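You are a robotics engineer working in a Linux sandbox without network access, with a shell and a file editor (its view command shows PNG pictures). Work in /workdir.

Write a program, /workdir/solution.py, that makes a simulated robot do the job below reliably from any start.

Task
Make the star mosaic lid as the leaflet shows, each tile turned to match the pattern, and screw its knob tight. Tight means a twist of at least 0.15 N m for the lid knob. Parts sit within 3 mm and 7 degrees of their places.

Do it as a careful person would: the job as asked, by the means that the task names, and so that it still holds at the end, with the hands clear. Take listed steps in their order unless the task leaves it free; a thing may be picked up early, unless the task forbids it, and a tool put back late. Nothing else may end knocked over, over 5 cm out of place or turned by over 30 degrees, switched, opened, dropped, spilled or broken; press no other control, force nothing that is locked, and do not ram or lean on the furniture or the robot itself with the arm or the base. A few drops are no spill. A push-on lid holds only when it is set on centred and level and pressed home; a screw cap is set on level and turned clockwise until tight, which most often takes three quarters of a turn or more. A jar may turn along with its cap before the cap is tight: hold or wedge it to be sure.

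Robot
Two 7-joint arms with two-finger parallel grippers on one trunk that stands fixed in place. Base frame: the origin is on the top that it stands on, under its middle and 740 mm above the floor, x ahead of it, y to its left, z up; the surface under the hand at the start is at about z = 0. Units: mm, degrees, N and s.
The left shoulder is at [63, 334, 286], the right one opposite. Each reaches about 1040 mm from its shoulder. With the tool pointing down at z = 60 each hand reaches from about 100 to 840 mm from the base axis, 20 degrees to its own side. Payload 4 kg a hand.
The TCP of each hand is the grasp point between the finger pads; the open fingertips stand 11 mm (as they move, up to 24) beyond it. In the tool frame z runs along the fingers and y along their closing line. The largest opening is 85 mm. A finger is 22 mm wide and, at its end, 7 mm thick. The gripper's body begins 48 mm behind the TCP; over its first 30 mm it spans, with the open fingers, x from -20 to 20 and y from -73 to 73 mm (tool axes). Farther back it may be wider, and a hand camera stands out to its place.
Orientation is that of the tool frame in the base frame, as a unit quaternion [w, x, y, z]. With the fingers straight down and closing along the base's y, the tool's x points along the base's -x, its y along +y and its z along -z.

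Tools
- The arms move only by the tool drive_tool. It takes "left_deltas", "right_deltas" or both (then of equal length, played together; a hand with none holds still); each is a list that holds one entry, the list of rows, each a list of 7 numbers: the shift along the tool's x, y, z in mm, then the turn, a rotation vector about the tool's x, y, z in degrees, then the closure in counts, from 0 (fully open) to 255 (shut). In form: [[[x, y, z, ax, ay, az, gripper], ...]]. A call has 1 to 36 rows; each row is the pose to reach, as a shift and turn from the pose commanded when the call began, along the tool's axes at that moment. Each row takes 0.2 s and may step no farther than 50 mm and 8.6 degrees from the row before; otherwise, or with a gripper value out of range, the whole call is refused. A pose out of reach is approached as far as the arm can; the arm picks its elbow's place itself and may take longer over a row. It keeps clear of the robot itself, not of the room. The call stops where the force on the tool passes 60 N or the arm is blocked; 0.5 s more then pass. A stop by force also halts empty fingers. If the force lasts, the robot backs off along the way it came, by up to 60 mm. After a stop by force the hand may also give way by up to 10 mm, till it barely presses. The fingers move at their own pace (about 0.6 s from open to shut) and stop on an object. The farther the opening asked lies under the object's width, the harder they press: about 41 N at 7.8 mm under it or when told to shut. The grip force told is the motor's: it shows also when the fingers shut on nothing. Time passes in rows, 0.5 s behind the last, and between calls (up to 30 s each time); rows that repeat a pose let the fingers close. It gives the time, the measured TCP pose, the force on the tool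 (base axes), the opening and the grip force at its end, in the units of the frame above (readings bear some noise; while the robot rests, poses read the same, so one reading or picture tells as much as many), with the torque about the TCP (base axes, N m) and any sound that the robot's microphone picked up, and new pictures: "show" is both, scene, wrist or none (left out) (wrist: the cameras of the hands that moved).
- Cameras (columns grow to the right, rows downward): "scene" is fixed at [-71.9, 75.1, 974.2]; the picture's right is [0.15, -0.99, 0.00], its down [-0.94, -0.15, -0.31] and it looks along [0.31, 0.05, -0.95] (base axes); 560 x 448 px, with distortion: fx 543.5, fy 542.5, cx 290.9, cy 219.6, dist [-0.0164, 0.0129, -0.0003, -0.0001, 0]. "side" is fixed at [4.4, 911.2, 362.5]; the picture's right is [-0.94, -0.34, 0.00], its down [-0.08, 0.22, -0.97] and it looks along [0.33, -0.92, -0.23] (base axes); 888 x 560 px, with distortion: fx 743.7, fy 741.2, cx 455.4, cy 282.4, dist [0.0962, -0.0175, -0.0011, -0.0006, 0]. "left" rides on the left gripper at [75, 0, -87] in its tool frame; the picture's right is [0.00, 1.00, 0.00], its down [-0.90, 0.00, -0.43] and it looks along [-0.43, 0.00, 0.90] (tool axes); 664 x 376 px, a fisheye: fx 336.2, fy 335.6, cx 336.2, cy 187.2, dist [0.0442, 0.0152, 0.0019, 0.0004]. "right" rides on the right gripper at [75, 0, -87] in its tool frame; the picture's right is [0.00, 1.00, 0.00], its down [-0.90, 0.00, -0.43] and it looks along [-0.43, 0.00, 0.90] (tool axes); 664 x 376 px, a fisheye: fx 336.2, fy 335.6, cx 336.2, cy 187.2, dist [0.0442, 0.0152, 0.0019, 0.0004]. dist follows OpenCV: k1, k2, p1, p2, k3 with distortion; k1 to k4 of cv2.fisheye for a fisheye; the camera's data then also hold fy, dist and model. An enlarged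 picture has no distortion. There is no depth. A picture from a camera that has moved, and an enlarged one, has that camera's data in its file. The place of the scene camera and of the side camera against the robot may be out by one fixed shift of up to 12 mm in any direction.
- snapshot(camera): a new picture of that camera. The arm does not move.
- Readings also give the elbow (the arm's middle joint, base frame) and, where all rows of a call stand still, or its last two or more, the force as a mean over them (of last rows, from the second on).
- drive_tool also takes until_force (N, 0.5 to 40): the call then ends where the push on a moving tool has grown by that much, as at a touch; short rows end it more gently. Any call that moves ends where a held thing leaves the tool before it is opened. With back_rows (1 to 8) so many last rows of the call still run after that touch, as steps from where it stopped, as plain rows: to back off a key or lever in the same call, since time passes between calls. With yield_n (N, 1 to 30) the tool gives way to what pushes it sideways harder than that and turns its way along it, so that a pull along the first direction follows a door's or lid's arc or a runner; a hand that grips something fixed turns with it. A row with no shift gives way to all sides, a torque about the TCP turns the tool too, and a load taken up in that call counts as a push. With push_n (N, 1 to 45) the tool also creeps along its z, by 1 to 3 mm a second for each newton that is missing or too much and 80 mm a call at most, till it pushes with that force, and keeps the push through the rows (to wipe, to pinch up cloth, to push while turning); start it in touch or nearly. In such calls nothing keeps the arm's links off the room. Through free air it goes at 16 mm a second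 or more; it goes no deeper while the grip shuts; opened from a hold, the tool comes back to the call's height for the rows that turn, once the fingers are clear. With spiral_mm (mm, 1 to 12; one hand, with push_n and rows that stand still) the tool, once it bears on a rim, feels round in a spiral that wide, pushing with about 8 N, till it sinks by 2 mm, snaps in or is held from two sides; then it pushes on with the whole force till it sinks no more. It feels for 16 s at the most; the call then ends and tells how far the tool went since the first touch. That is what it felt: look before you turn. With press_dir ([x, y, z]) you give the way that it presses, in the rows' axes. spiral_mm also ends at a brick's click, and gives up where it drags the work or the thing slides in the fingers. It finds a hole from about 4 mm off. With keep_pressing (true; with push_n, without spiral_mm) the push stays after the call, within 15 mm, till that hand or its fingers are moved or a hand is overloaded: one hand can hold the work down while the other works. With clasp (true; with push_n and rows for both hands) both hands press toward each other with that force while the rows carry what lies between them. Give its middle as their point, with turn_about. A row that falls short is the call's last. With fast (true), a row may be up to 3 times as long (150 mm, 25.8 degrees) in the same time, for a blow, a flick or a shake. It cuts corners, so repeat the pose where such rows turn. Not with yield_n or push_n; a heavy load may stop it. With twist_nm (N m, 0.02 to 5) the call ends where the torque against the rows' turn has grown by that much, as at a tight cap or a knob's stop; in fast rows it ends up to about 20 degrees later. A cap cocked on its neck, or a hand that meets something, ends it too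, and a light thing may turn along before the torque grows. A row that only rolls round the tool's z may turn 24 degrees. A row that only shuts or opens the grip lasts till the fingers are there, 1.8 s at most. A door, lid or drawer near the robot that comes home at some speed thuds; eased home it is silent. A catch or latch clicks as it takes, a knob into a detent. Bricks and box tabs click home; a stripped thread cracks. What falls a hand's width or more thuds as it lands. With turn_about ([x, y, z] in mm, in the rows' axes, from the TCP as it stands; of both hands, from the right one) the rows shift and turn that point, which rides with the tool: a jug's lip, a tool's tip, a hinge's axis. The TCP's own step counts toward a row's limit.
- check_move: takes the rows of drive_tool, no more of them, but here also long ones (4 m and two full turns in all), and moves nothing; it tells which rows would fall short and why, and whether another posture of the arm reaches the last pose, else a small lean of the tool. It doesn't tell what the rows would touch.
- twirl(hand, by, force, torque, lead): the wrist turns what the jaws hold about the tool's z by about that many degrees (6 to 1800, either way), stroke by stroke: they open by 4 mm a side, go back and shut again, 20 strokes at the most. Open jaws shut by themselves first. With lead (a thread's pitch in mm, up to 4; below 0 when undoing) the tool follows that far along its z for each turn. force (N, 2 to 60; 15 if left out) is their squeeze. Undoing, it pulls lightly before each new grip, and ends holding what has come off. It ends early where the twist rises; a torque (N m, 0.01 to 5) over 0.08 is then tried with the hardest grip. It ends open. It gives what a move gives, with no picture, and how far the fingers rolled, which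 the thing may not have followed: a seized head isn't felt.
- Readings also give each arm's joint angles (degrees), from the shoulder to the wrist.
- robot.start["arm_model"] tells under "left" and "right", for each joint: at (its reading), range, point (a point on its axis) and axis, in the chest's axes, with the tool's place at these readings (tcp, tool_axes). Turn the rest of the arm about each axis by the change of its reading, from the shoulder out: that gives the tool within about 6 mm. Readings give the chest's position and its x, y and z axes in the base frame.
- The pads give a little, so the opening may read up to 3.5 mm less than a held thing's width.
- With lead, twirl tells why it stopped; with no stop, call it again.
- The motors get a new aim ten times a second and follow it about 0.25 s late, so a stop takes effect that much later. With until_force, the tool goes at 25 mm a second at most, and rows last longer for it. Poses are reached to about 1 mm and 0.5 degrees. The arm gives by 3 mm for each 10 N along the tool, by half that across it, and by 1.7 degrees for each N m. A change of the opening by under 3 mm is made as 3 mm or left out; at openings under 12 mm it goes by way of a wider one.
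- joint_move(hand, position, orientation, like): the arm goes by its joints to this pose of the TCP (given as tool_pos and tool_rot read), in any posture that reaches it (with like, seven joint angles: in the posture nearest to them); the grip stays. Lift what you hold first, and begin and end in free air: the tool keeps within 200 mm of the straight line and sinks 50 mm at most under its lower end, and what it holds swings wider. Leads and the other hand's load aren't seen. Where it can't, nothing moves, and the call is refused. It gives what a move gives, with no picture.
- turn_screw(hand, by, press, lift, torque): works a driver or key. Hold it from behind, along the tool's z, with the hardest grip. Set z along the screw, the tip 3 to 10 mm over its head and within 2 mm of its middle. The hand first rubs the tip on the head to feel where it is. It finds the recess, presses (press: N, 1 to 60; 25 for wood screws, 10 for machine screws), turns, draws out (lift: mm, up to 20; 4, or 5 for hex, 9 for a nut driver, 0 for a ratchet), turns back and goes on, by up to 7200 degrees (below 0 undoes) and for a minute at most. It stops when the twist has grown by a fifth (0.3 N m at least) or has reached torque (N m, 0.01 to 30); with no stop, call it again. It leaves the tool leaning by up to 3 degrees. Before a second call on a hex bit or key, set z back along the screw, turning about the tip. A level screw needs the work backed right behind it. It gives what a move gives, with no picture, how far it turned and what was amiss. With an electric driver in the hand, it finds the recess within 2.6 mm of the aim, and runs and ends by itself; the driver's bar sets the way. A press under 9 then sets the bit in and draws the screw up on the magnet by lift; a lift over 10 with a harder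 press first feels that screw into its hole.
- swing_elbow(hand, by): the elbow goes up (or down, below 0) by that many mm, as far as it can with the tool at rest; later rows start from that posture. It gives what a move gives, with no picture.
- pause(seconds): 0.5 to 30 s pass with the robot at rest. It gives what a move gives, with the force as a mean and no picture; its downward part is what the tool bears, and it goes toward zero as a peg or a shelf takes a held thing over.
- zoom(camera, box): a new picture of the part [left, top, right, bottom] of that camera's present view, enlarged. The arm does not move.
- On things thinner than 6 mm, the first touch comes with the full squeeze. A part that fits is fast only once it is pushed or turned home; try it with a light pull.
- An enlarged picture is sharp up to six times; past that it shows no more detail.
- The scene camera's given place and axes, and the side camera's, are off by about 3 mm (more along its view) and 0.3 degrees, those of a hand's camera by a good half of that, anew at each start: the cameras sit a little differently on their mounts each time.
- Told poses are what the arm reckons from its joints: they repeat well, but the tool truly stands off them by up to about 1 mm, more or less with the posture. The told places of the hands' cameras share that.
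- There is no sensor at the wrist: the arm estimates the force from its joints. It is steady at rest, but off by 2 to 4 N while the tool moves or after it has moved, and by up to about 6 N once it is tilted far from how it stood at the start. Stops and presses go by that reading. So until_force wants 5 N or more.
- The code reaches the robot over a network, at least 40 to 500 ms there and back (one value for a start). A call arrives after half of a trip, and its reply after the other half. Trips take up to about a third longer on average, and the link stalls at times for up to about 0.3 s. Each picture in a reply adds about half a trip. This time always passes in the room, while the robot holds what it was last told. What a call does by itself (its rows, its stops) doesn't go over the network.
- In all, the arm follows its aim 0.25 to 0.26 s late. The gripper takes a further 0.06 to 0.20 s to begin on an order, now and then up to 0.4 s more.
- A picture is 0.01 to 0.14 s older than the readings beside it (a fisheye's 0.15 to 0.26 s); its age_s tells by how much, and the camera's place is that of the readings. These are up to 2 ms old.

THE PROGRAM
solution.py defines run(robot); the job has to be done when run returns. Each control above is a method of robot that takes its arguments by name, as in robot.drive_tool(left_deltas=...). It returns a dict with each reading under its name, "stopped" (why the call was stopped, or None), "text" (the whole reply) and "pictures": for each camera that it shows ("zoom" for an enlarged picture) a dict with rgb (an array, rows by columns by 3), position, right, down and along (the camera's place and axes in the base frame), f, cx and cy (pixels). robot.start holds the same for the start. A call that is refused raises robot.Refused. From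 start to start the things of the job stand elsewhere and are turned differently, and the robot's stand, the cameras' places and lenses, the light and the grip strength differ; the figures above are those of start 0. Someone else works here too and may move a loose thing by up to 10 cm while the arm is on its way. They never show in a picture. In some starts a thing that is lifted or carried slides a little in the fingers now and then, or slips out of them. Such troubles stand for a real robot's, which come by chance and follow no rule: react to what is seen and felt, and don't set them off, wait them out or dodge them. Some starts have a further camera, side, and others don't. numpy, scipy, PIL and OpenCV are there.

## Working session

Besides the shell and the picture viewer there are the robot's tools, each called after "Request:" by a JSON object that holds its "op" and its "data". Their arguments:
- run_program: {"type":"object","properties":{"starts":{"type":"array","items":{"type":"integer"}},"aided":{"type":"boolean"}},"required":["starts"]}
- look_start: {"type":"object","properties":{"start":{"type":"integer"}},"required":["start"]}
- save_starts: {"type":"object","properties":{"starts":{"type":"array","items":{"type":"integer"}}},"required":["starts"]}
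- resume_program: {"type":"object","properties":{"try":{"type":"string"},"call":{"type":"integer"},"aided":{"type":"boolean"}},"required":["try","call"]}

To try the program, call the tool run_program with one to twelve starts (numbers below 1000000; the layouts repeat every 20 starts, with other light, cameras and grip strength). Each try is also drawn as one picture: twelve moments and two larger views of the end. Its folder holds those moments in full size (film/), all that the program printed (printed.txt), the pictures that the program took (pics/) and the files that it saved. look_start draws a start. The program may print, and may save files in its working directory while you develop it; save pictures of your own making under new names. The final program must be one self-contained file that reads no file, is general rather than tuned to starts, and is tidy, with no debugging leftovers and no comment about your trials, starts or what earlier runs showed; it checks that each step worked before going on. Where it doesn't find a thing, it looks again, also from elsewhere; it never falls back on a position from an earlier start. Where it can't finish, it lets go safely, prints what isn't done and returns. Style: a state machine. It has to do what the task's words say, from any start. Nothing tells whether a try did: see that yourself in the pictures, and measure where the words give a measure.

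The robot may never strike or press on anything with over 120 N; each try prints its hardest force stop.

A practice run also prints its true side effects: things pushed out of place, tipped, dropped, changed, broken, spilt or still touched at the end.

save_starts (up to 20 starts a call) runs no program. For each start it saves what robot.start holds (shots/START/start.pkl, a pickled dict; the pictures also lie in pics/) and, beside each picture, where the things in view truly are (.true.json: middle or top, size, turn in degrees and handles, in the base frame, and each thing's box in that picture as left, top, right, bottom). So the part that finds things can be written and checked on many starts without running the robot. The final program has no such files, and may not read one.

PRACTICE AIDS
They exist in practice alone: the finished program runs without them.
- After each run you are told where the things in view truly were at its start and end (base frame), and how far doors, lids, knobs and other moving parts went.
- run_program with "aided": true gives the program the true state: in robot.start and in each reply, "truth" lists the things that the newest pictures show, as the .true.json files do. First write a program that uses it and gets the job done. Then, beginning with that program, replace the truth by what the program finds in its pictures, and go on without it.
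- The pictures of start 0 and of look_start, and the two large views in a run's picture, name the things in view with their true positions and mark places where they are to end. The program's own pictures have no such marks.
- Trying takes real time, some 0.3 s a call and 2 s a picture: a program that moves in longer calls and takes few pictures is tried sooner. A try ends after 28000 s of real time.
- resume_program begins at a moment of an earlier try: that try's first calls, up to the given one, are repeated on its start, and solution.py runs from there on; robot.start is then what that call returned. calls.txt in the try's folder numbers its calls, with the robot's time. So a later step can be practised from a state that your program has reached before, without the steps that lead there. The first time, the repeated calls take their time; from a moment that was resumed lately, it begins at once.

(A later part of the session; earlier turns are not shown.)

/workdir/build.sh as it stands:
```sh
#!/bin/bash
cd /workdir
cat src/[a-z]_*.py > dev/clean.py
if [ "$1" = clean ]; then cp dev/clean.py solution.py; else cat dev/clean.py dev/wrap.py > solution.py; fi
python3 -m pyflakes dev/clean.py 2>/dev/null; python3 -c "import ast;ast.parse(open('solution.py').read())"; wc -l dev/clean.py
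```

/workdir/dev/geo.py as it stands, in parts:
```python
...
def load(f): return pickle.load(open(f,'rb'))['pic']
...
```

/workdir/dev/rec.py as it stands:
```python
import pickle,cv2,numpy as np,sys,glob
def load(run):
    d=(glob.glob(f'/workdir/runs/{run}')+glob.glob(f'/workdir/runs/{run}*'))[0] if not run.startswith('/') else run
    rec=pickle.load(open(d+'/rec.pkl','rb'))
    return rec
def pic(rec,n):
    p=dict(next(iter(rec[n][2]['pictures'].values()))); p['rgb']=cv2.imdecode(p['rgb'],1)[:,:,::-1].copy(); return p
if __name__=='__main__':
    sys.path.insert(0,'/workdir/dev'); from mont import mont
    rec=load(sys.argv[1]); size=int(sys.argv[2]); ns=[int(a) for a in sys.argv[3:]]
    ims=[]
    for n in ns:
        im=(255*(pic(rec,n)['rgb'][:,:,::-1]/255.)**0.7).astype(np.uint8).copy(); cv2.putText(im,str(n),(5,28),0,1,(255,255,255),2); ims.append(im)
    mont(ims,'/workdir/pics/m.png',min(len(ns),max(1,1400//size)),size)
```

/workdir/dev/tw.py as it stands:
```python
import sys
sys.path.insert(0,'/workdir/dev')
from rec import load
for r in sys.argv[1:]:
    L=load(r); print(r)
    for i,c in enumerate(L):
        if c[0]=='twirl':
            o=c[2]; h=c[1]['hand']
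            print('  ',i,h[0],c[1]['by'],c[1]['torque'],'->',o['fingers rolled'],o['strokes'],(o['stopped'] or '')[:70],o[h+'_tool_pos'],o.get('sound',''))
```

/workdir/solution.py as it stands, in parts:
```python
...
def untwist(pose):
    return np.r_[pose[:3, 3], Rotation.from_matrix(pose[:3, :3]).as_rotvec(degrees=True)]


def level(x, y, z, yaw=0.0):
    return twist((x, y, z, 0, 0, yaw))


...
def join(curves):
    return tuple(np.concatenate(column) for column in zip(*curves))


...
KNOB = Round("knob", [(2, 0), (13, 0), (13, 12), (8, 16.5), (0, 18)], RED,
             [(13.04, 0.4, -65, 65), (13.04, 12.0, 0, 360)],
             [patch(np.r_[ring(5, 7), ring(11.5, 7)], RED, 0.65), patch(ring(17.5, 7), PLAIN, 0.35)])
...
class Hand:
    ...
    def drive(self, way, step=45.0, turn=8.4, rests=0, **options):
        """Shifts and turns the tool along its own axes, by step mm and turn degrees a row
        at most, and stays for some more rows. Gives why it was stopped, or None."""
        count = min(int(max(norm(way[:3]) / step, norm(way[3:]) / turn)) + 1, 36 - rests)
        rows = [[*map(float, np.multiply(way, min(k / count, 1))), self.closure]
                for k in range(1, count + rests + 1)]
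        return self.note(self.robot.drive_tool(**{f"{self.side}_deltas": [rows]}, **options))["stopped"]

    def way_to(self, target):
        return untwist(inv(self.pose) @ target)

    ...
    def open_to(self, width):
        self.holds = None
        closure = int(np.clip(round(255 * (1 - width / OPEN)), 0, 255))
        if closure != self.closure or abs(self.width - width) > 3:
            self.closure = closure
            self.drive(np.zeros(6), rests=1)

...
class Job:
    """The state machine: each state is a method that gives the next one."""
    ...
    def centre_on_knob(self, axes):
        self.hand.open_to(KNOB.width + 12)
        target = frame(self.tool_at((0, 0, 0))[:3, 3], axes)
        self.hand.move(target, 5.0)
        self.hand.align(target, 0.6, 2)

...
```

```bash
cd /workdir && python3 dev/resume.py 055_start805 502 && cat > dev/ex6.py <<'EOF'

def _truth(j):
    o = j.robot.snapshot(camera=j.hand.side)
    t = {q.get('name'): q for q in o.get('truth', [])} if isinstance(o.get('truth'), list) else o.get('truth')
    return t
def _ktruth(j):
    t = _truth(j)
    return {k: {a: b for a, b in v.items() if 'turn' in a or a in ('middle',)} for k, v in t.items() if k and ('knob' in k or 'blank' in k or 'centre' in k)}
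def _exp(self):
    hand, axes = self.hand, self.hand.pose[:3, :3]
    mz = lambda: self.robot.pause(seconds=0.5)[hand.side + '_moment'][2]
    print('start', _ktruth(self), mz())
    for tq in (0.05, 0.1, 0.18, 0.35):
        for rep in range(2):
            p = hand.pose; m0 = mz()
            st = hand.drive(np.array([0, 0, 0, 0, 0, 60.0]), turn=4.1, twist_nm=tq)
            print('air', tq, (st or '')[:18], round(untwist(inv(p) @ hand.pose)[5], 1), m0, mz())
            self.centre_on_knob(axes)
    for rep in range(3):
        m0 = mz(); hand.open_to(0); p = hand.pose; out = [f'{m0} shut {mz()}']
        for k in range(12):
            hand.drive(hand.way_to(p @ level(0, 0, 0, 2.5 * (k + 1))), rests=1)
            m = mz(); out.append(f'{untwist(inv(p) @ hand.pose)[5]:.1f}:{m}')
            if m0 - m > 0.2 + 0.1 * rep or m - m0 > 0.2 + 0.1 * rep: break
        print(' '.join(out)); print('  held', _ktruth(self))
        hand.open_to(KNOB.width + 12); print('  open', mz(), _ktruth(self))
        self.centre_on_knob(axes)
    self.todo = []
    return None
Job.tighten = _exp
EOF
cat dev/ex6.py >> solution.py
```

```text
1654 dev/clean.py
resume at call 501 tighten 14
```

Request:
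{"op": "resume_program", "data": {"try": "055_start805", "call": 501, "aided": true}}

```text
start 805: the program ran to its end; ended at 1161 s after 103 calls; force stops 0; side effects: none; picture: runs/056_start805/film.png
truly, at the start (base frame, mm): frame bar middle [267.0, 230.0, 44.0], turned -90.0 degrees; frame bar middle [325.0, 230.0, 44.0], turned -90.0 degrees; frame bar middle [383.0, 230.0, 44.0], turned -90.0 degrees; frame bar middle [441.0, 230.0, 44.0], turned -90.0 degrees; centre tile middle [332.0, -168.0, 34.0], turned -90.0 degrees; point tile middle [262.0, -100.0, 34.0], turned 0.0 degrees; point tile middle [262.0, -236.0, 34.0], turned -90.0 degrees; point tile middle [332.0, -236.0, 34.0], turned -180.0 degrees; point tile middle [402.0, -168.0, 34.0], turned -90.0 degrees; corner tile middle [262.0, -168.0, 34.0], turned 90.0 degrees; corner tile middle [332.0, -100.0, 34.0], turned 0.0 degrees; corner tile middle [402.0, -100.0, 34.0], turned -90.0 degrees; corner tile middle [402.0, -236.0, 34.0], turned 0.0 degrees; wooden collar middle [457.0, 60.0, 32.0], turned -90.0 degrees; lid knob middle [457.0, -10.0, 36.0], turned -90.0 degrees; lid blank middle [322.0, 25.0, 50.0], turned -90.0 degrees
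truly, at the end (base frame, mm): frame bar middle [269.0, 19.0, 47.0], turned -91.0 degrees; frame bar middle [328.0, -28.0, 47.0], turned 179.0 degrees; frame bar middle [315.0, 78.0, 47.0], turned -1.0 degrees; frame bar middle [374.0, 32.0, 47.0], turned -90.0 degrees; centre tile middle [322.0, 26.0, 46.0], turned -91.0 degrees; point tile middle [322.0, 56.0, 46.0], turned -1.0 degrees; point tile middle [292.0, 25.0, 46.0], turned 89.0 degrees; point tile middle [322.0, -5.0, 46.0], turned 180.0 degrees; point tile middle [352.0, 25.0, 46.0], turned -90.0 degrees; corner tile middle [292.0, 56.0, 46.0], turned 89.0 degrees; corner tile middle [352.0, 55.0, 46.0], turned 0.0 degrees; corner tile middle [291.0, -5.0, 46.0], turned 179.0 degrees; corner tile middle [352.0, -5.0, 46.0], turned -90.0 degrees; wooden collar middle [322.0, 25.0, 58.0], turned -92.0 degrees; lid knob middle [322.0, 25.0, 72.0], turned -99.0 degrees; white tray middle [227.0, -785.0, 15.0], turned -90.0 degrees
start {'centre tile': {}, 'lid knob': {}, 'lid blank': {}} -0.1
air 0.05 stopped in row 2 ( 2.4 -0.11 -0.03
air 0.05 stopped in row 5 ( 13.5 -0.17 -0.1
air 0.1  60.3 -0.02 -0.18
air 0.1 stopped in row 8 ( 27.3 -0.05 -0.08
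air 0.18  59.9 -0.05 -0.1
air 0.18  60.1 0.01 -0.02
air 0.35  59.8 -0.24 -0.03
air 0.35  60.2 0.02 0.05
-0.2 shut -0.24 2.1:-0.06 4.8:0.08
  held {'centre tile': {}, 'lid knob': {}, 'lid blank': {}}
  open -0.11 {'centre tile': {}, 'lid knob': {}, 'lid blank': {}}
-0.18 shut -0.17 1.7:0.09 5.1:0.04 7.6:0.0 9.7:0.14
  held {'centre tile': {}, 'lid knob': {}, 'lid blank': {}}
  open -0.09 {'centre tile': {}, 'lid knob': {}, 'lid blank': {}}
-0.12 shut -0.12 1.9:0.08 5.0:0.1 7.3:0.12 10.0:0.16 12.3:0.15 15.2:0.07 17.6:0.15 19.8:0.07 22.7:0.12 25.1:0.11 27.2:0.04 30.3:0.13
  held {'centre tile': {}, 'lid knob': {}, 'lid blank': {}}
  open -0.08 {'centre tile': {}, 'lid knob': {}, 'lid blank': {}}
calls 604 real 193 {}
```

```bash
cd /workdir && python3 - <<'EOF'
import pickle,numpy as np
rec=pickle.load(open('runs/056_start805/rec.pkl','rb'))
for i,(n,k,o) in enumerate(rec):
    if n=='snapshot':
        print(i,[{a:b for a,b in q.items() if a not in('box','boxes','size')} for q in o['truth'] if any(w in q['name'] for w in('knob','blank'))], [q for q in o['truth'] if 'bar' in q['name']][:1])
EOF
grep twirl runs/055_start805/log.txt | sed 's/.*fingers rolled/fingers rolled/'; python3 dev/tw.py 055_start804 055_start807 055_start810 055_start808
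```

```text
502 [{'name': 'lid knob', 'centre': [322.0, 25.0, 72.0], 'yaw': -83.0, 'tilt': 0, 'foot_top_z': [63.0, 80.0]}, {'name': 'lid blank', 'centre': [322.0, 25.0, 50.0], 'yaw': -89.0, 'tilt': 0, 'foot_top_z': [27.0, 72.0]}] [{'name': 'frame bar', 'centre': [269.0, 18.0, 47.0], 'size': [105.0, 14.0, 32.0], 'yaw': -89.0, 'tilt': 0, 'foot_top_z': [31.0, 63.0]}]
546 [{'name': 'lid knob', 'centre': [322.0, 25.0, 72.0], 'yaw': -88.0, 'tilt': 0, 'foot_top_z': [63.0, 80.0]}, {'name': 'lid blank', 'centre': [322.0, 25.0, 50.0], 'yaw': -91.0, 'tilt': 0, 'foot_top_z': [27.0, 72.0]}] [{'name': 'frame bar', 'centre': [269.0, 19.0, 47.0], 'size': [105.0, 14.0, 32.0], 'yaw': -91.0, 'tilt': 0, 'foot_top_z': [31.0, 63.0]}]
549 [{'name': 'lid knob', 'centre': [322.0, 25.0, 72.0], 'yaw': -88.0, 'tilt': 0, 'foot_top_z': [63.0, 80.0]}, {'name': 'lid blank', 'centre': [322.0, 25.0, 50.0], 'yaw': -91.0, 'tilt': 0, 'foot_top_z': [27.0, 72.0]}] [{'name': 'frame bar', 'centre': [269.0, 19.0, 47.0], 'size': [105.0, 14.0, 32.0], 'yaw': -91.0, 'tilt': 0, 'foot_top_z': [31.0, 63.0]}]
562 [{'name': 'lid knob', 'centre': [322.0, 25.0, 72.0], 'yaw': -96.0, 'tilt': 0, 'foot_top_z': [63.0, 80.0]}, {'name': 'lid blank', 'centre': [322.0, 25.0, 50.0], 'yaw': -91.0, 'tilt': 0, 'foot_top_z': [27.0, 72.0]}] [{'name': 'frame bar', 'centre': [269.0, 19.0, 47.0], 'size': [105.0, 14.0, 32.0], 'yaw': -91.0, 'tilt': 0, 'foot_top_z': [31.0, 63.0]}]
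565 [{'name': 'lid knob', 'centre': [322.0, 25.0, 72.0], 'yaw': -96.0, 'tilt': 0, 'foot_top_z': [63.0, 80.0]}, {'name': 'lid blank', 'centre': [322.0, 25.0, 50.0], 'yaw': -91.0, 'tilt': 0, 'foot_top_z': [27.0, 72.0]}] [{'name': 'frame bar', 'centre': [269.0, 19.0, 47.0], 'size': [105.0, 14.0, 32.0], 'yaw': -91.0, 'tilt': 0, 'foot_top_z': [31.0, 63.0]}]
595 [{'name': 'lid knob', 'centre': [322.0, 25.0, 72.0], 'yaw': -99.0, 'tilt': 0, 'foot_top_z': [63.0, 80.0]}, {'name': 'lid blank', 'centre': [322.0, 25.0, 50.0], 'yaw': -91.0, 'tilt': 0, 'foot_top_z': [27.0, 72.0]}] [{'name': 'frame bar', 'centre': [269.0, 19.0, 47.0], 'size': [105.0, 14.0, 32.0], 'yaw': -91.0, 'tilt': 0, 'foot_top_z': [31.0, 63.0]}]
598 [{'name': 'lid knob', 'centre': [322.0, 25.0, 72.0], 'yaw': -99.0, 'tilt': 0, 'foot_top_z': [63.0, 80.0]}, {'name': 'lid blank', 'centre': [322.0, 25.0, 50.0], 'yaw': -91.0, 'tilt': 0, 'foot_top_z': [27.0, 72.0]}] [{'name': 'frame bar', 'centre': [269.0, 19.0, 47.0], 'size': [105.0, 14.0, 32.0], 'yaw': -91.0, 'tilt': 0, 'foot_top_z': [31.0, 63.0]}]
fingers rolled: 640.0 | strokes: 5
fingers rolled: 640.0 | strokes: 5
fingers rolled: 143.0 | strokes: 3 | stopped: the twist at the wrist rose to the torque asked for
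055_start804
   501 r 640 0.15 -> 640.0 5  [322.1, 25.2, 92.5] 
   506 r 640 0.15 -> 640.0 5  [321.5, 25.4, 89.4] 
   508 r 640 0.15 -> 149.0 3 the twist at the wrist rose to the torque asked for [321.8, 25.5, 89.2] 
055_start807
   495 r 640 0.15 -> 640.0 5  [272.2, 24.9, 90.5] 
   499 r 640 0.15 -> 640.0 5  [271.7, 24.8, 87.7] 
   501 r 640 0.15 -> 157.0 3 the twist at the wrist rose to the torque asked for [272.5, 24.6, 88.9] 
055_start810
   490 l 640 0.15 -> 640.0 5  [271.3, 75.2, 88.5] 
   493 l 640 0.15 -> 640.0 5  [271.1, 75.1, 87.4] 
   495 l 640 0.15 -> 165.0 3 the twist at the wrist rose to the torque asked for [271.1, 75.1, 88.3] 
055_start808
   517 r 640 0.15 -> 640.0 5  [272.4, 24.5, 91.4] 
   520 r 640 0.15 -> 640.0 5  [271.9, 24.8, 87.6] 
   522 r 640 0.15 -> 150.0 3 the twist at the wrist rose to the torque asked for [272.5, 24.9, 88.1] 
```

```bash
cd /workdir && cat > dev/ex6.py <<'EOF'

def _ktruth(j):
    t = {q['name']: q['yaw'] for q in j.robot.snapshot(camera=j.hand.side)['truth']}
    return f"{t['lid blank'] - t['lid knob']:.0f}({t['lid blank']:.0f})"
def _exp(self):
    hand, axes = self.hand, self.hand.pose[:3, :3]
    print('start', hand.side, _ktruth(self))
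    for tq, turn, reps in ((0.15, 1.0, 3), (0.2, 1.0, 3), (0.25, 1.0, 3), (0.3, 1.0, 3), (0.35, 1.0, 3), (0.35, 4.1, 4), (0.45, 4.1, 4), (0.6, 4.1, 4), (1.0, 4.1, 4), (1.0, 12, 4)):
        out = []
        for rep in range(reps):
            hand.open_to(0); p = hand.pose
            st = hand.drive(np.array([0, 0, 0, 0, 0, min(60.0, 30 * turn)]), turn=turn, twist_nm=tq)
            a = untwist(inv(p) @ hand.pose)[5]
            self.centre_on_knob(axes)
            out.append(f"{'S' if st else '.'}{a:.0f}>{_ktruth(self)}")
        print(tq, turn, ' '.join(out))
    self.todo = []
    return None
Job.tighten = _exp
EOF
python3 dev/resume.py 055_start805 502; cat dev/ex6.py >> solution.py
```

```text
1654 dev/clean.py
resume at call 501 tighten 14
```

Request:
{"op": "resume_program", "data": {"try": "055_start805", "call": 501, "aided": true}}

```text
start 805: the program ran to its end; ended at 1302 s after 186 calls; force stops 0; side effects: none; picture: runs/057_start805/film.png
truly, at the start (base frame, mm): frame bar middle [267.0, 230.0, 44.0], turned -90.0 degrees; frame bar middle [325.0, 230.0, 44.0], turned -90.0 degrees; frame bar middle [383.0, 230.0, 44.0], turned -90.0 degrees; frame bar middle [441.0, 230.0, 44.0], turned -90.0 degrees; centre tile middle [332.0, -168.0, 34.0], turned -90.0 degrees; point tile middle [262.0, -100.0, 34.0], turned 0.0 degrees; point tile middle [262.0, -236.0, 34.0], turned -90.0 degrees; point tile middle [332.0, -236.0, 34.0], turned -180.0 degrees; point tile middle [402.0, -168.0, 34.0], turned -90.0 degrees; corner tile middle [262.0, -168.0, 34.0], turned 90.0 degrees; corner tile middle [332.0, -100.0, 34.0], turned 0.0 degrees; corner tile middle [402.0, -100.0, 34.0], turned -90.0 degrees; corner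 tile middle [402.0, -236.0, 34.0], turned 0.0 degrees; wooden collar middle [457.0, 60.0, 32.0], turned -90.0 degrees; lid knob middle [457.0, -10.0, 36.0], turned -90.0 degrees; lid blank middle [322.0, 25.0, 50.0], turned -90.0 degrees
truly, at the end (base frame, mm): frame bar middle [269.0, 19.0, 47.0], turned -91.0 degrees; frame bar middle [328.0, -27.0, 47.0], turned 179.0 degrees; frame bar middle [315.0, 78.0, 47.0], turned -1.0 degrees; frame bar middle [374.0, 32.0, 47.0], turned -91.0 degrees; centre tile middle [322.0, 26.0, 46.0], turned -91.0 degrees; point tile middle [322.0, 56.0, 46.0], turned -1.0 degrees; point tile middle [291.0, 26.0, 46.0], turned 89.0 degrees; point tile middle [321.0, -5.0, 46.0], turned 179.0 degrees; point tile middle [352.0, 25.0, 46.0], turned -91.0 degrees; corner tile middle [292.0, 56.0, 46.0], turned 89.0 degrees; corner tile middle [352.0, 55.0, 46.0], turned -1.0 degrees; corner tile middle [291.0, -4.0, 46.0], turned 179.0 degrees; corner tile middle [351.0, -5.0, 46.0], turned -91.0 degrees; wooden collar middle [322.0, 25.0, 58.0], turned -93.0 degrees; lid knob middle [322.0, 25.0, 72.0], turned -108.0 degrees; white tray middle [227.0, -785.0, 15.0], turned -90.0 degrees
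start left -6(-89)
0.15 1.0 S2>-5(-90) S1>-5(-90) S1>-4(-90)
0.2 1.0 S1>-3(-90) S1>-2(-90) S1>-1(-90)
0.25 1.0 S1>-1(-90) S2>0(-90) S3>0(-91)
0.3 1.0 S3>0(-91) S2>0(-91) S4>2(-90)
0.35 1.0 S5>2(-91) S19>6(-91) S10>6(-91)
0.35 4.1 S9>6(-90) S9>7(-89) .59>9(-91) S9>9(-90)
0.45 4.1 S15>9(-90) .59>10(-91) .59>11(-91) S16>11(-90)
0.6 4.1 .59>11(-91) .59>12(-91) .59>13(-91) .60>14(-91)
1.0 4.1 .60>14(-91) .59>15(-91) .60>15(-91) .60>16(-91)
1.0 12 .59>16(-91) .59>16(-91) .59>17(-91) .60>17(-91)
calls 687 real 488 {}
```

```bash
cd /workdir && grep -n -A1 "^TIGHTEN" runs/055_start804/log.txt | cut -c1-80;  python3 dev/resume.py 055_start804 513; cat dev/ex6.py >> solution.py
```

```text
763:TIGHTEN knob
764-  #510 t=1025.5 r n=2 d=[0.0, 0.0, 0.0, 0.0, 0.0, 0.0, 255.0]  -> p=[322.3, 
1654 dev/clean.py
resume at call 509 tighten 14
```

Request:
{"op": "resume_program", "data": {"try": "055_start804", "call": 509, "aided": true}}

```text
start 804: the program ran to its end; ended at 1342 s after 190 calls; force stops 0; side effects: none; picture: runs/058_start804/film.png
truly, at the start (base frame, mm): frame bar middle [267.0, 230.0, 44.0], turned -90.0 degrees; frame bar middle [325.0, 230.0, 44.0], turned -90.0 degrees; frame bar middle [383.0, 230.0, 44.0], turned -90.0 degrees; frame bar middle [441.0, 230.0, 44.0], turned -90.0 degrees; centre tile middle [332.0, -168.0, 34.0], turned -90.0 degrees; point tile middle [262.0, -100.0, 34.0], turned 0.0 degrees; point tile middle [262.0, -236.0, 34.0], turned -90.0 degrees; point tile middle [332.0, -236.0, 34.0], turned -180.0 degrees; point tile middle [402.0, -168.0, 34.0], turned -90.0 degrees; corner tile middle [262.0, -168.0, 34.0], turned 90.0 degrees; corner tile middle [332.0, -100.0, 34.0], turned 0.0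 degrees; corner tile middle [402.0, -100.0, 34.0], turned -90.0 degrees; corner tile middle [402.0, -236.0, 34.0], turned 0.0 degrees; wooden collar middle [457.0, 60.0, 32.0], turned -90.0 degrees; lid knob middle [457.0, -10.0, 36.0], turned -90.0 degrees; lid blank middle [322.0, 25.0, 50.0], turned -90.0 degrees
truly, at the end (base frame, mm): frame bar middle [270.0, 19.0, 47.0], turned -91.0 degrees; frame bar middle [316.0, 78.0, 47.0], turned 179.0 degrees; frame bar middle [329.0, -28.0, 47.0], turned -1.0 degrees; frame bar middle [375.0, 31.0, 47.0], turned -91.0 degrees; centre tile middle [322.0, 25.0, 46.0], turned -91.0 degrees; point tile middle [292.0, 26.0, 46.0], turned 89.0 degrees; point tile middle [322.0, -5.0, 46.0], turned 179.0 degrees; point tile middle [322.0, 56.0, 46.0], turned -1.0 degrees; point tile middle [352.0, 24.0, 46.0], turned -91.0 degrees; corner tile middle [352.0, -6.0, 46.0], turned -91.0 degrees; corner tile middle [352.0, 54.0, 46.0], turned -1.0 degrees; corner tile middle [292.0, 56.0, 46.0], turned 89.0 degrees; corner tile middle [292.0, -4.0, 46.0], turned 179.0 degrees; wooden collar middle [323.0, 25.0, 58.0], turned -93.0 degrees; lid knob middle [322.0, 25.0, 72.0], turned -117.0 degrees; white tray middle [227.0, -785.0, 15.0], turned -90.0 degrees
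start right 7(-89)
0.15 1.0 S5>7(-90) S1>7(-91) S1>7(-90)
0.2 1.0 S5>7(-91) S1>8(-90) S1>8(-90)
0.25 1.0 S9>9(-91) S9>9(-91) S3>9(-91)
0.3 1.0 S16>13(-91) S16>13(-91) S15>14(-91)
0.35 1.0 S17>15(-91) .29>16(-91) S19>17(-90)
0.35 4.1 S19>18(-89) S20>18(-90) S23>18(-90) S20>18(-90)
0.45 4.1 .59>19(-91) S20>20(-89) .59>20(-91) .60>21(-91)
0.6 4.1 .59>21(-91) .60>22(-91) .60>23(-91) .60>23(-91)
1.0 4.1 .60>24(-91) .60>24(-91) .60>25(-91) .60>25(-91)
1.0 12 .60>25(-91) .60>25(-91) .60>26(-91) .60>26(-91)
calls 699 real 586 {}
```

```bash
cd /workdir; cat > dev/ex7.py <<'EOF'

def _ktruth(j):
    t = {q['name']: q['yaw'] for q in j.robot.snapshot(camera=j.hand.side)['truth']}
    return f"{t['lid blank'] - t['lid knob']:.0f}"
def _exp(self):
    hand, axes = self.hand, self.hand.pose[:3, :3]
    print('start', hand.side, _ktruth(self))
    for tq, turn, reps in ((0.35, 4.1, 8), (0.35, 4.1, 8), (0.35, 4.1, 8), (0.18, 4.1, 6), (0.25, 4.1, 4), (0.15, 1.0, 4)):
        out = []
        for rep in range(reps):
            hand.open_to(0); p = hand.pose
            st = hand.drive(np.array([0, 0, 0, 0, 0, min(60.0, 30 * turn)]), turn=turn, twist_nm=tq)
            a = untwist(inv(p) @ hand.pose)[5]
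            self.centre_on_knob(axes)
            out.append(f"{'S' if st else '.'}{a:.0f}>{_ktruth(self)}")
        print(tq, turn, ' '.join(out))
    self.todo = []
    return None
Job.tighten = _exp
EOF
grep -A1 "^TIGHTEN" runs/055_start807/log.txt | cut -c1-40; python3 dev/resume.py 055_start807 505; cat dev/ex7.py >> solution.py
```

```text
TIGHTEN knob
  #503 t=1059.9 r n=2 d=[0.0, 0.0, 0.0, 
1654 dev/clean.py
resume at call 502 tighten 14
```

Request:
{"op": "resume_program", "data": {"try": "055_start807", "call": 502, "aided": true}}

```text
start 807: the program ran to its end; ended at 1416 s after 216 calls; force stops 0; side effects: none; picture: runs/059_start807/film.png
truly, at the start (base frame, mm): frame bar middle [217.0, 230.0, 44.0], turned -90.0 degrees; frame bar middle [275.0, 230.0, 44.0], turned -90.0 degrees; frame bar middle [333.0, 230.0, 44.0], turned -90.0 degrees; frame bar middle [391.0, 230.0, 44.0], turned -90.0 degrees; centre tile middle [282.0, -168.0, 34.0], turned -90.0 degrees; point tile middle [212.0, -100.0, 34.0], turned 0.0 degrees; point tile middle [212.0, -236.0, 34.0], turned -90.0 degrees; point tile middle [282.0, -236.0, 34.0], turned -180.0 degrees; point tile middle [352.0, -168.0, 34.0], turned -90.0 degrees; corner tile middle [212.0, -168.0, 34.0], turned 90.0 degrees; corner tile middle [282.0, -100.0, 34.0], turned 0.0 degrees; corner tile middle [352.0, -100.0, 34.0], turned -90.0 degrees; corner tile middle [352.0, -236.0, 34.0], turned 0.0 degrees; wooden collar middle [407.0, 60.0, 32.0], turned -90.0 degrees; lid knob middle [407.0, -10.0, 36.0], turned -90.0 degrees; mosaic lid leaflet middle [583.0, 25.0, 133.0], turned -89.0 degrees
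truly, at the end (base frame, mm): frame bar middle [220.0, 18.0, 47.0], turned -90.0 degrees; frame bar middle [265.0, 78.0, 47.0], turned 180.0 degrees; frame bar middle [280.0, -28.0, 47.0], turned 0.0 degrees; frame bar middle [325.0, 32.0, 47.0], turned -90.0 degrees; centre tile middle [273.0, 25.0, 46.0], turned -90.0 degrees; point tile middle [243.0, 25.0, 46.0], turned 90.0 degrees; point tile middle [303.0, 24.0, 46.0], turned -90.0 degrees; point tile middle [273.0, -5.0, 46.0], turned -180.0 degrees; point tile middle [273.0, 55.0, 46.0], turned 0.0 degrees; corner tile middle [243.0, -5.0, 46.0], turned -179.0 degrees; corner tile middle [303.0, 55.0, 46.0], turned 0.0 degrees; corner tile middle [303.0, -6.0, 46.0], turned -90.0 degrees; corner tile middle [243.0, 55.0, 46.0], turned 90.0 degrees; wooden collar middle [273.0, 25.0, 58.0], turned -91.0 degrees; lid knob middle [273.0, 25.0, 72.0], turned -103.0 degrees; white tray middle [177.0, -785.0, 15.0], turned -90.0 degrees
start right 3
0.35 4.1 S18>2 .60>6 S8>5 .60>6 S47>7 .60>6 .60>7 S53>7
0.35 4.1 .60>8 .60>8 .60>8 .60>9 .60>9 S52>9 .60>10 .60>10
0.35 4.1 .60>10 .60>11 .60>11 .60>11 S16>12 .60>12 .60>12 .60>12
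0.18 4.1 S2>13 S54>12 S11>13 S3>12 S13>12 S7>13
0.25 4.1 S14>13 S20>13 S15>12 S16>13
0.15 1.0 S12>13 S13>13 S1>12 S3>13
calls 718 real 888 {}
```

```bash
cd /workdir && ./build.sh clean && cp -r src dev/src_v9 && md5sum solution.py && awk 'length>120' solution.py; grep -nE "open\(|pickle|truth|import|print\(" solution.py; echo ---; grep -niE "trial|earlier run|start [0-9]|debug|todo:|xxx|hack" solution.py; python3 - <<'EOF'
import ast,re,collections
src=open('solution.py').read(); t=ast.parse(src)
words=collections.Counter(re.findall(r'[A-Za-z_]\w*',src))
names=set()
for n in ast.walk(t):
    if isinstance(n,(ast.FunctionDef,ast.ClassDef)): names.add(n.name)
    elif isinstance(n,ast.Name) and isinstance(n.ctx,ast.Store): names.add(n.id)
    elif isinstance(n,ast.Attribute) and isinstance(n.ctx,ast.Store): names.add(n.attr)
    elif isinstance(n,ast.alias): names.add(n.asname or n.name)
print('used once:',[n for n in names if words[n]<2])
EOF
sed -n 1,40p solution.py; cat src/d_rescue.py | head -105
```

```text
1654 dev/clean.py
a4c34f2e64e6e8a4a8228f2cffa47843  solution.py
7:from collections import Counter
8:from contextlib import suppress
9:from dataclasses import dataclass
10:from itertools import product
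12:import cv2
13:import numpy as np
14:from numpy.linalg import inv, norm
15:from scipy.optimize import least_squares
16:from scipy.spatial.transform import Rotation
1077:                print(f"Backing off: {trouble}")
1080:                print(f"Giving up: {reason}")
1650:            print("Not done:", ", ".join(slot.name for slot in self.todo))
---
1461:        if self.todo:
1649:        if self.todo:
used once: ['__post_init__']
"""Builds the star mosaic lid in the leaflet's order and screws its knob tight.

Poses are 4 x 4 matrices, lengths mm, angles degrees. The lid's frame has its
origin at the foot of the stud, x away from the robot, y to the left and z up.
A part's frame has its origin in the middle of its underside.
"""
from collections import Counter
from contextlib import suppress
from dataclasses import dataclass
from itertools import product

import cv2
import numpy as np
from numpy.linalg import inv, norm
from scipy.optimize import least_squares
from scipy.spatial.transform import Rotation


# ---------------------------------------------------------------- geometry

def frame(position=(0, 0, 0), axes=None):
    pose = np.eye(4)
    pose[:3, 3] = position
    if axes is not None:
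        pose[:3, :3] = axes
    return pose


def twist(v):
    """The pose of a shift v[:3] and a rotation vector v[3:]."""
    return frame(v[:3], Rotation.from_rotvec(v[3:], degrees=True).as_matrix())


def untwist(pose):
    return np.r_[pose[:3, 3], Rotation.from_matrix(pose[:3, :3]).as_rotvec(degrees=True)]


def level(x, y, z, yaw=0.0):
    return twist((x, y, z, 0, 0, yaw))

# ---------------------------------------------------------------- grips on fallen parts

LEANS = np.arange(-30, 51, 5)       # the tool's tilts that keep it off the mat; above 0 the camera goes up
BAR_END = 49.0                      # where on a bar the fingers clear its peg


def lean(angle):
    return twist((0, 0, 0, 0, angle, 0))


def uprightness(kind, pose):
    return abs(pose[2, 2]) if kind is COLLAR else pose[2, 2]


def best_lean(kind, hold):
    """The tool's tilt at which the held part is best set down, and how near to
    upright the part then is. A bar is laid flat."""
    poses = [upright(0, 0, 0) @ lean(angle) @ hold for angle in LEANS]
    merits = [-abs(pose[2, 0]) if kind is BAR else uprightness(kind, pose) for pose in poses]
    best = np.argmax(merits)
    return LEANS[best], merits[best]


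def is_held_upright(hold):
    """Whether a bar that is held so can be put in its place."""
    return hold[2, 2] < -0.96 and abs(hold[0, 3]) < 20


def is_held_by_end(hold):
    """Whether a bar that is held so can be handed over."""
    return abs(hold[1, 2]) > 0.96 and abs(hold[0, 0]) > 0.96 and hold[0, 3] < 6 - BAR_END


def squeeze(kind, hold):
    """The width that the fingers meet on a part that lies so between them, and
    the smaller of the two areas that they press on."""
    x, y, z = carry(hold, kind.skin).T
    near = (abs(x) < 13.5) & (z < tip_length(kind.width))
    if not near.any():
        return 0.0, 0
    padded = y[near & (abs(x) < 11)]
    return np.ptp(y[near]), min((padded > y[near].max() - 0.7).sum(), (padded < y[near].min() + 0.7).sum())


def grip_frames(kind, part):
    """Ways to point the tool at the middle of a part, from about above."""
    if kind is BAR:
        lines = [(0, 1, 0), (0, -1, 0), (0, 0, 1), (0, 0, -1)]
    else:
        lines = circle((0, 0, 0), 1, 4 if kind.symmetry else 24, -45, 315)[0]
    for line in lines:
        y = part[:3, :3] @ line
        other = part[:3, 0 if kind is BAR else 2]
        z = min((other, -other, np.cross(y, other), np.cross(other, y)), key=lambda axis: axis[2])
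        for angle in (0, -15, 15, -30, 30):
            pose = frame(kind.middle(part), np.column_stack([np.cross(y, z), y, z])) @ lean(angle)
            if pose[2, 2] < -0.75:
                yield pose


def plan_rescue(kind, part, scene):
    """The grips that are free on a part that lies any way up, the most useful
    first, as (tool pose, width, opening)."""
    options, skins = [], {}
    for centred in grip_frames(kind, part):
        offsets = (0, -16, 16, BAR_END) if kind is BAR else (0, -6, 6, -12, 12) if kind.symmetry else (0, -5, 5)
        for along, depth in product(offsets, np.arange(-14, 9, 1.5)):
            pick = centred @ level(along, 0, depth - tip_length(kind.width))
            hold = inv(pick) @ part
            width, area = squeeze(kind, hold)
            width = round(width)
            if area < 25 or width > max(kind.width, kind.height) + 1:
                continue
            if kind is BAR:
                use = 3 * is_held_upright(hold) + 2 * is_held_by_end(hold) - abs(hold[2, 0])
            else:
                use = 1.5 * best_lean(kind, hold)[1] - abs(along) / 40
            for room, margin, safety in ((14, 3, 0.8), (12, 1, 0.4), (7, 0, 0)):
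                if (width, room) not in skins:
                    skins[width, room] = gripper_skin(width, width + room)
                way = np.r_[skins[width, room], skins[width, room] - (0, 0, 15)]
                if scene.clearance(carry(pick, way), margin).min() > 1.2:
                    merit = use + safety + min(area, 160) / 130 - pick[2, 2] * 1.5
                    options.append((merit, pick, width, width + room))
                    break
    return [option[1:] for option in sorted(options, key=lambda option: -option[0])]


def plan_escape(kind, part, scene):
    """A level shift through free room after which a hemmed-in part can be gripped."""
    skin = carry(part, kind.skin[:600])
    sunk = min(scene.clearance(skin, -2).min(), 0)
    ways = circle((0, 0, 0), 1, 8, -22.5, 337.5)[0]
    for distance in (10, 20, 35, 50):
        ways = [way for way in ways if not scene.mat.distance(skin + distance * way).any()
                and all(scene.clearance(skin + d * way, -2).min() > sunk - 2 for d in range(0, distance + 1, 5))]
        for way in ways:
            if plan_rescue(kind, shifted(part, distance * way), scene):
                return distance * way
    return None
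```

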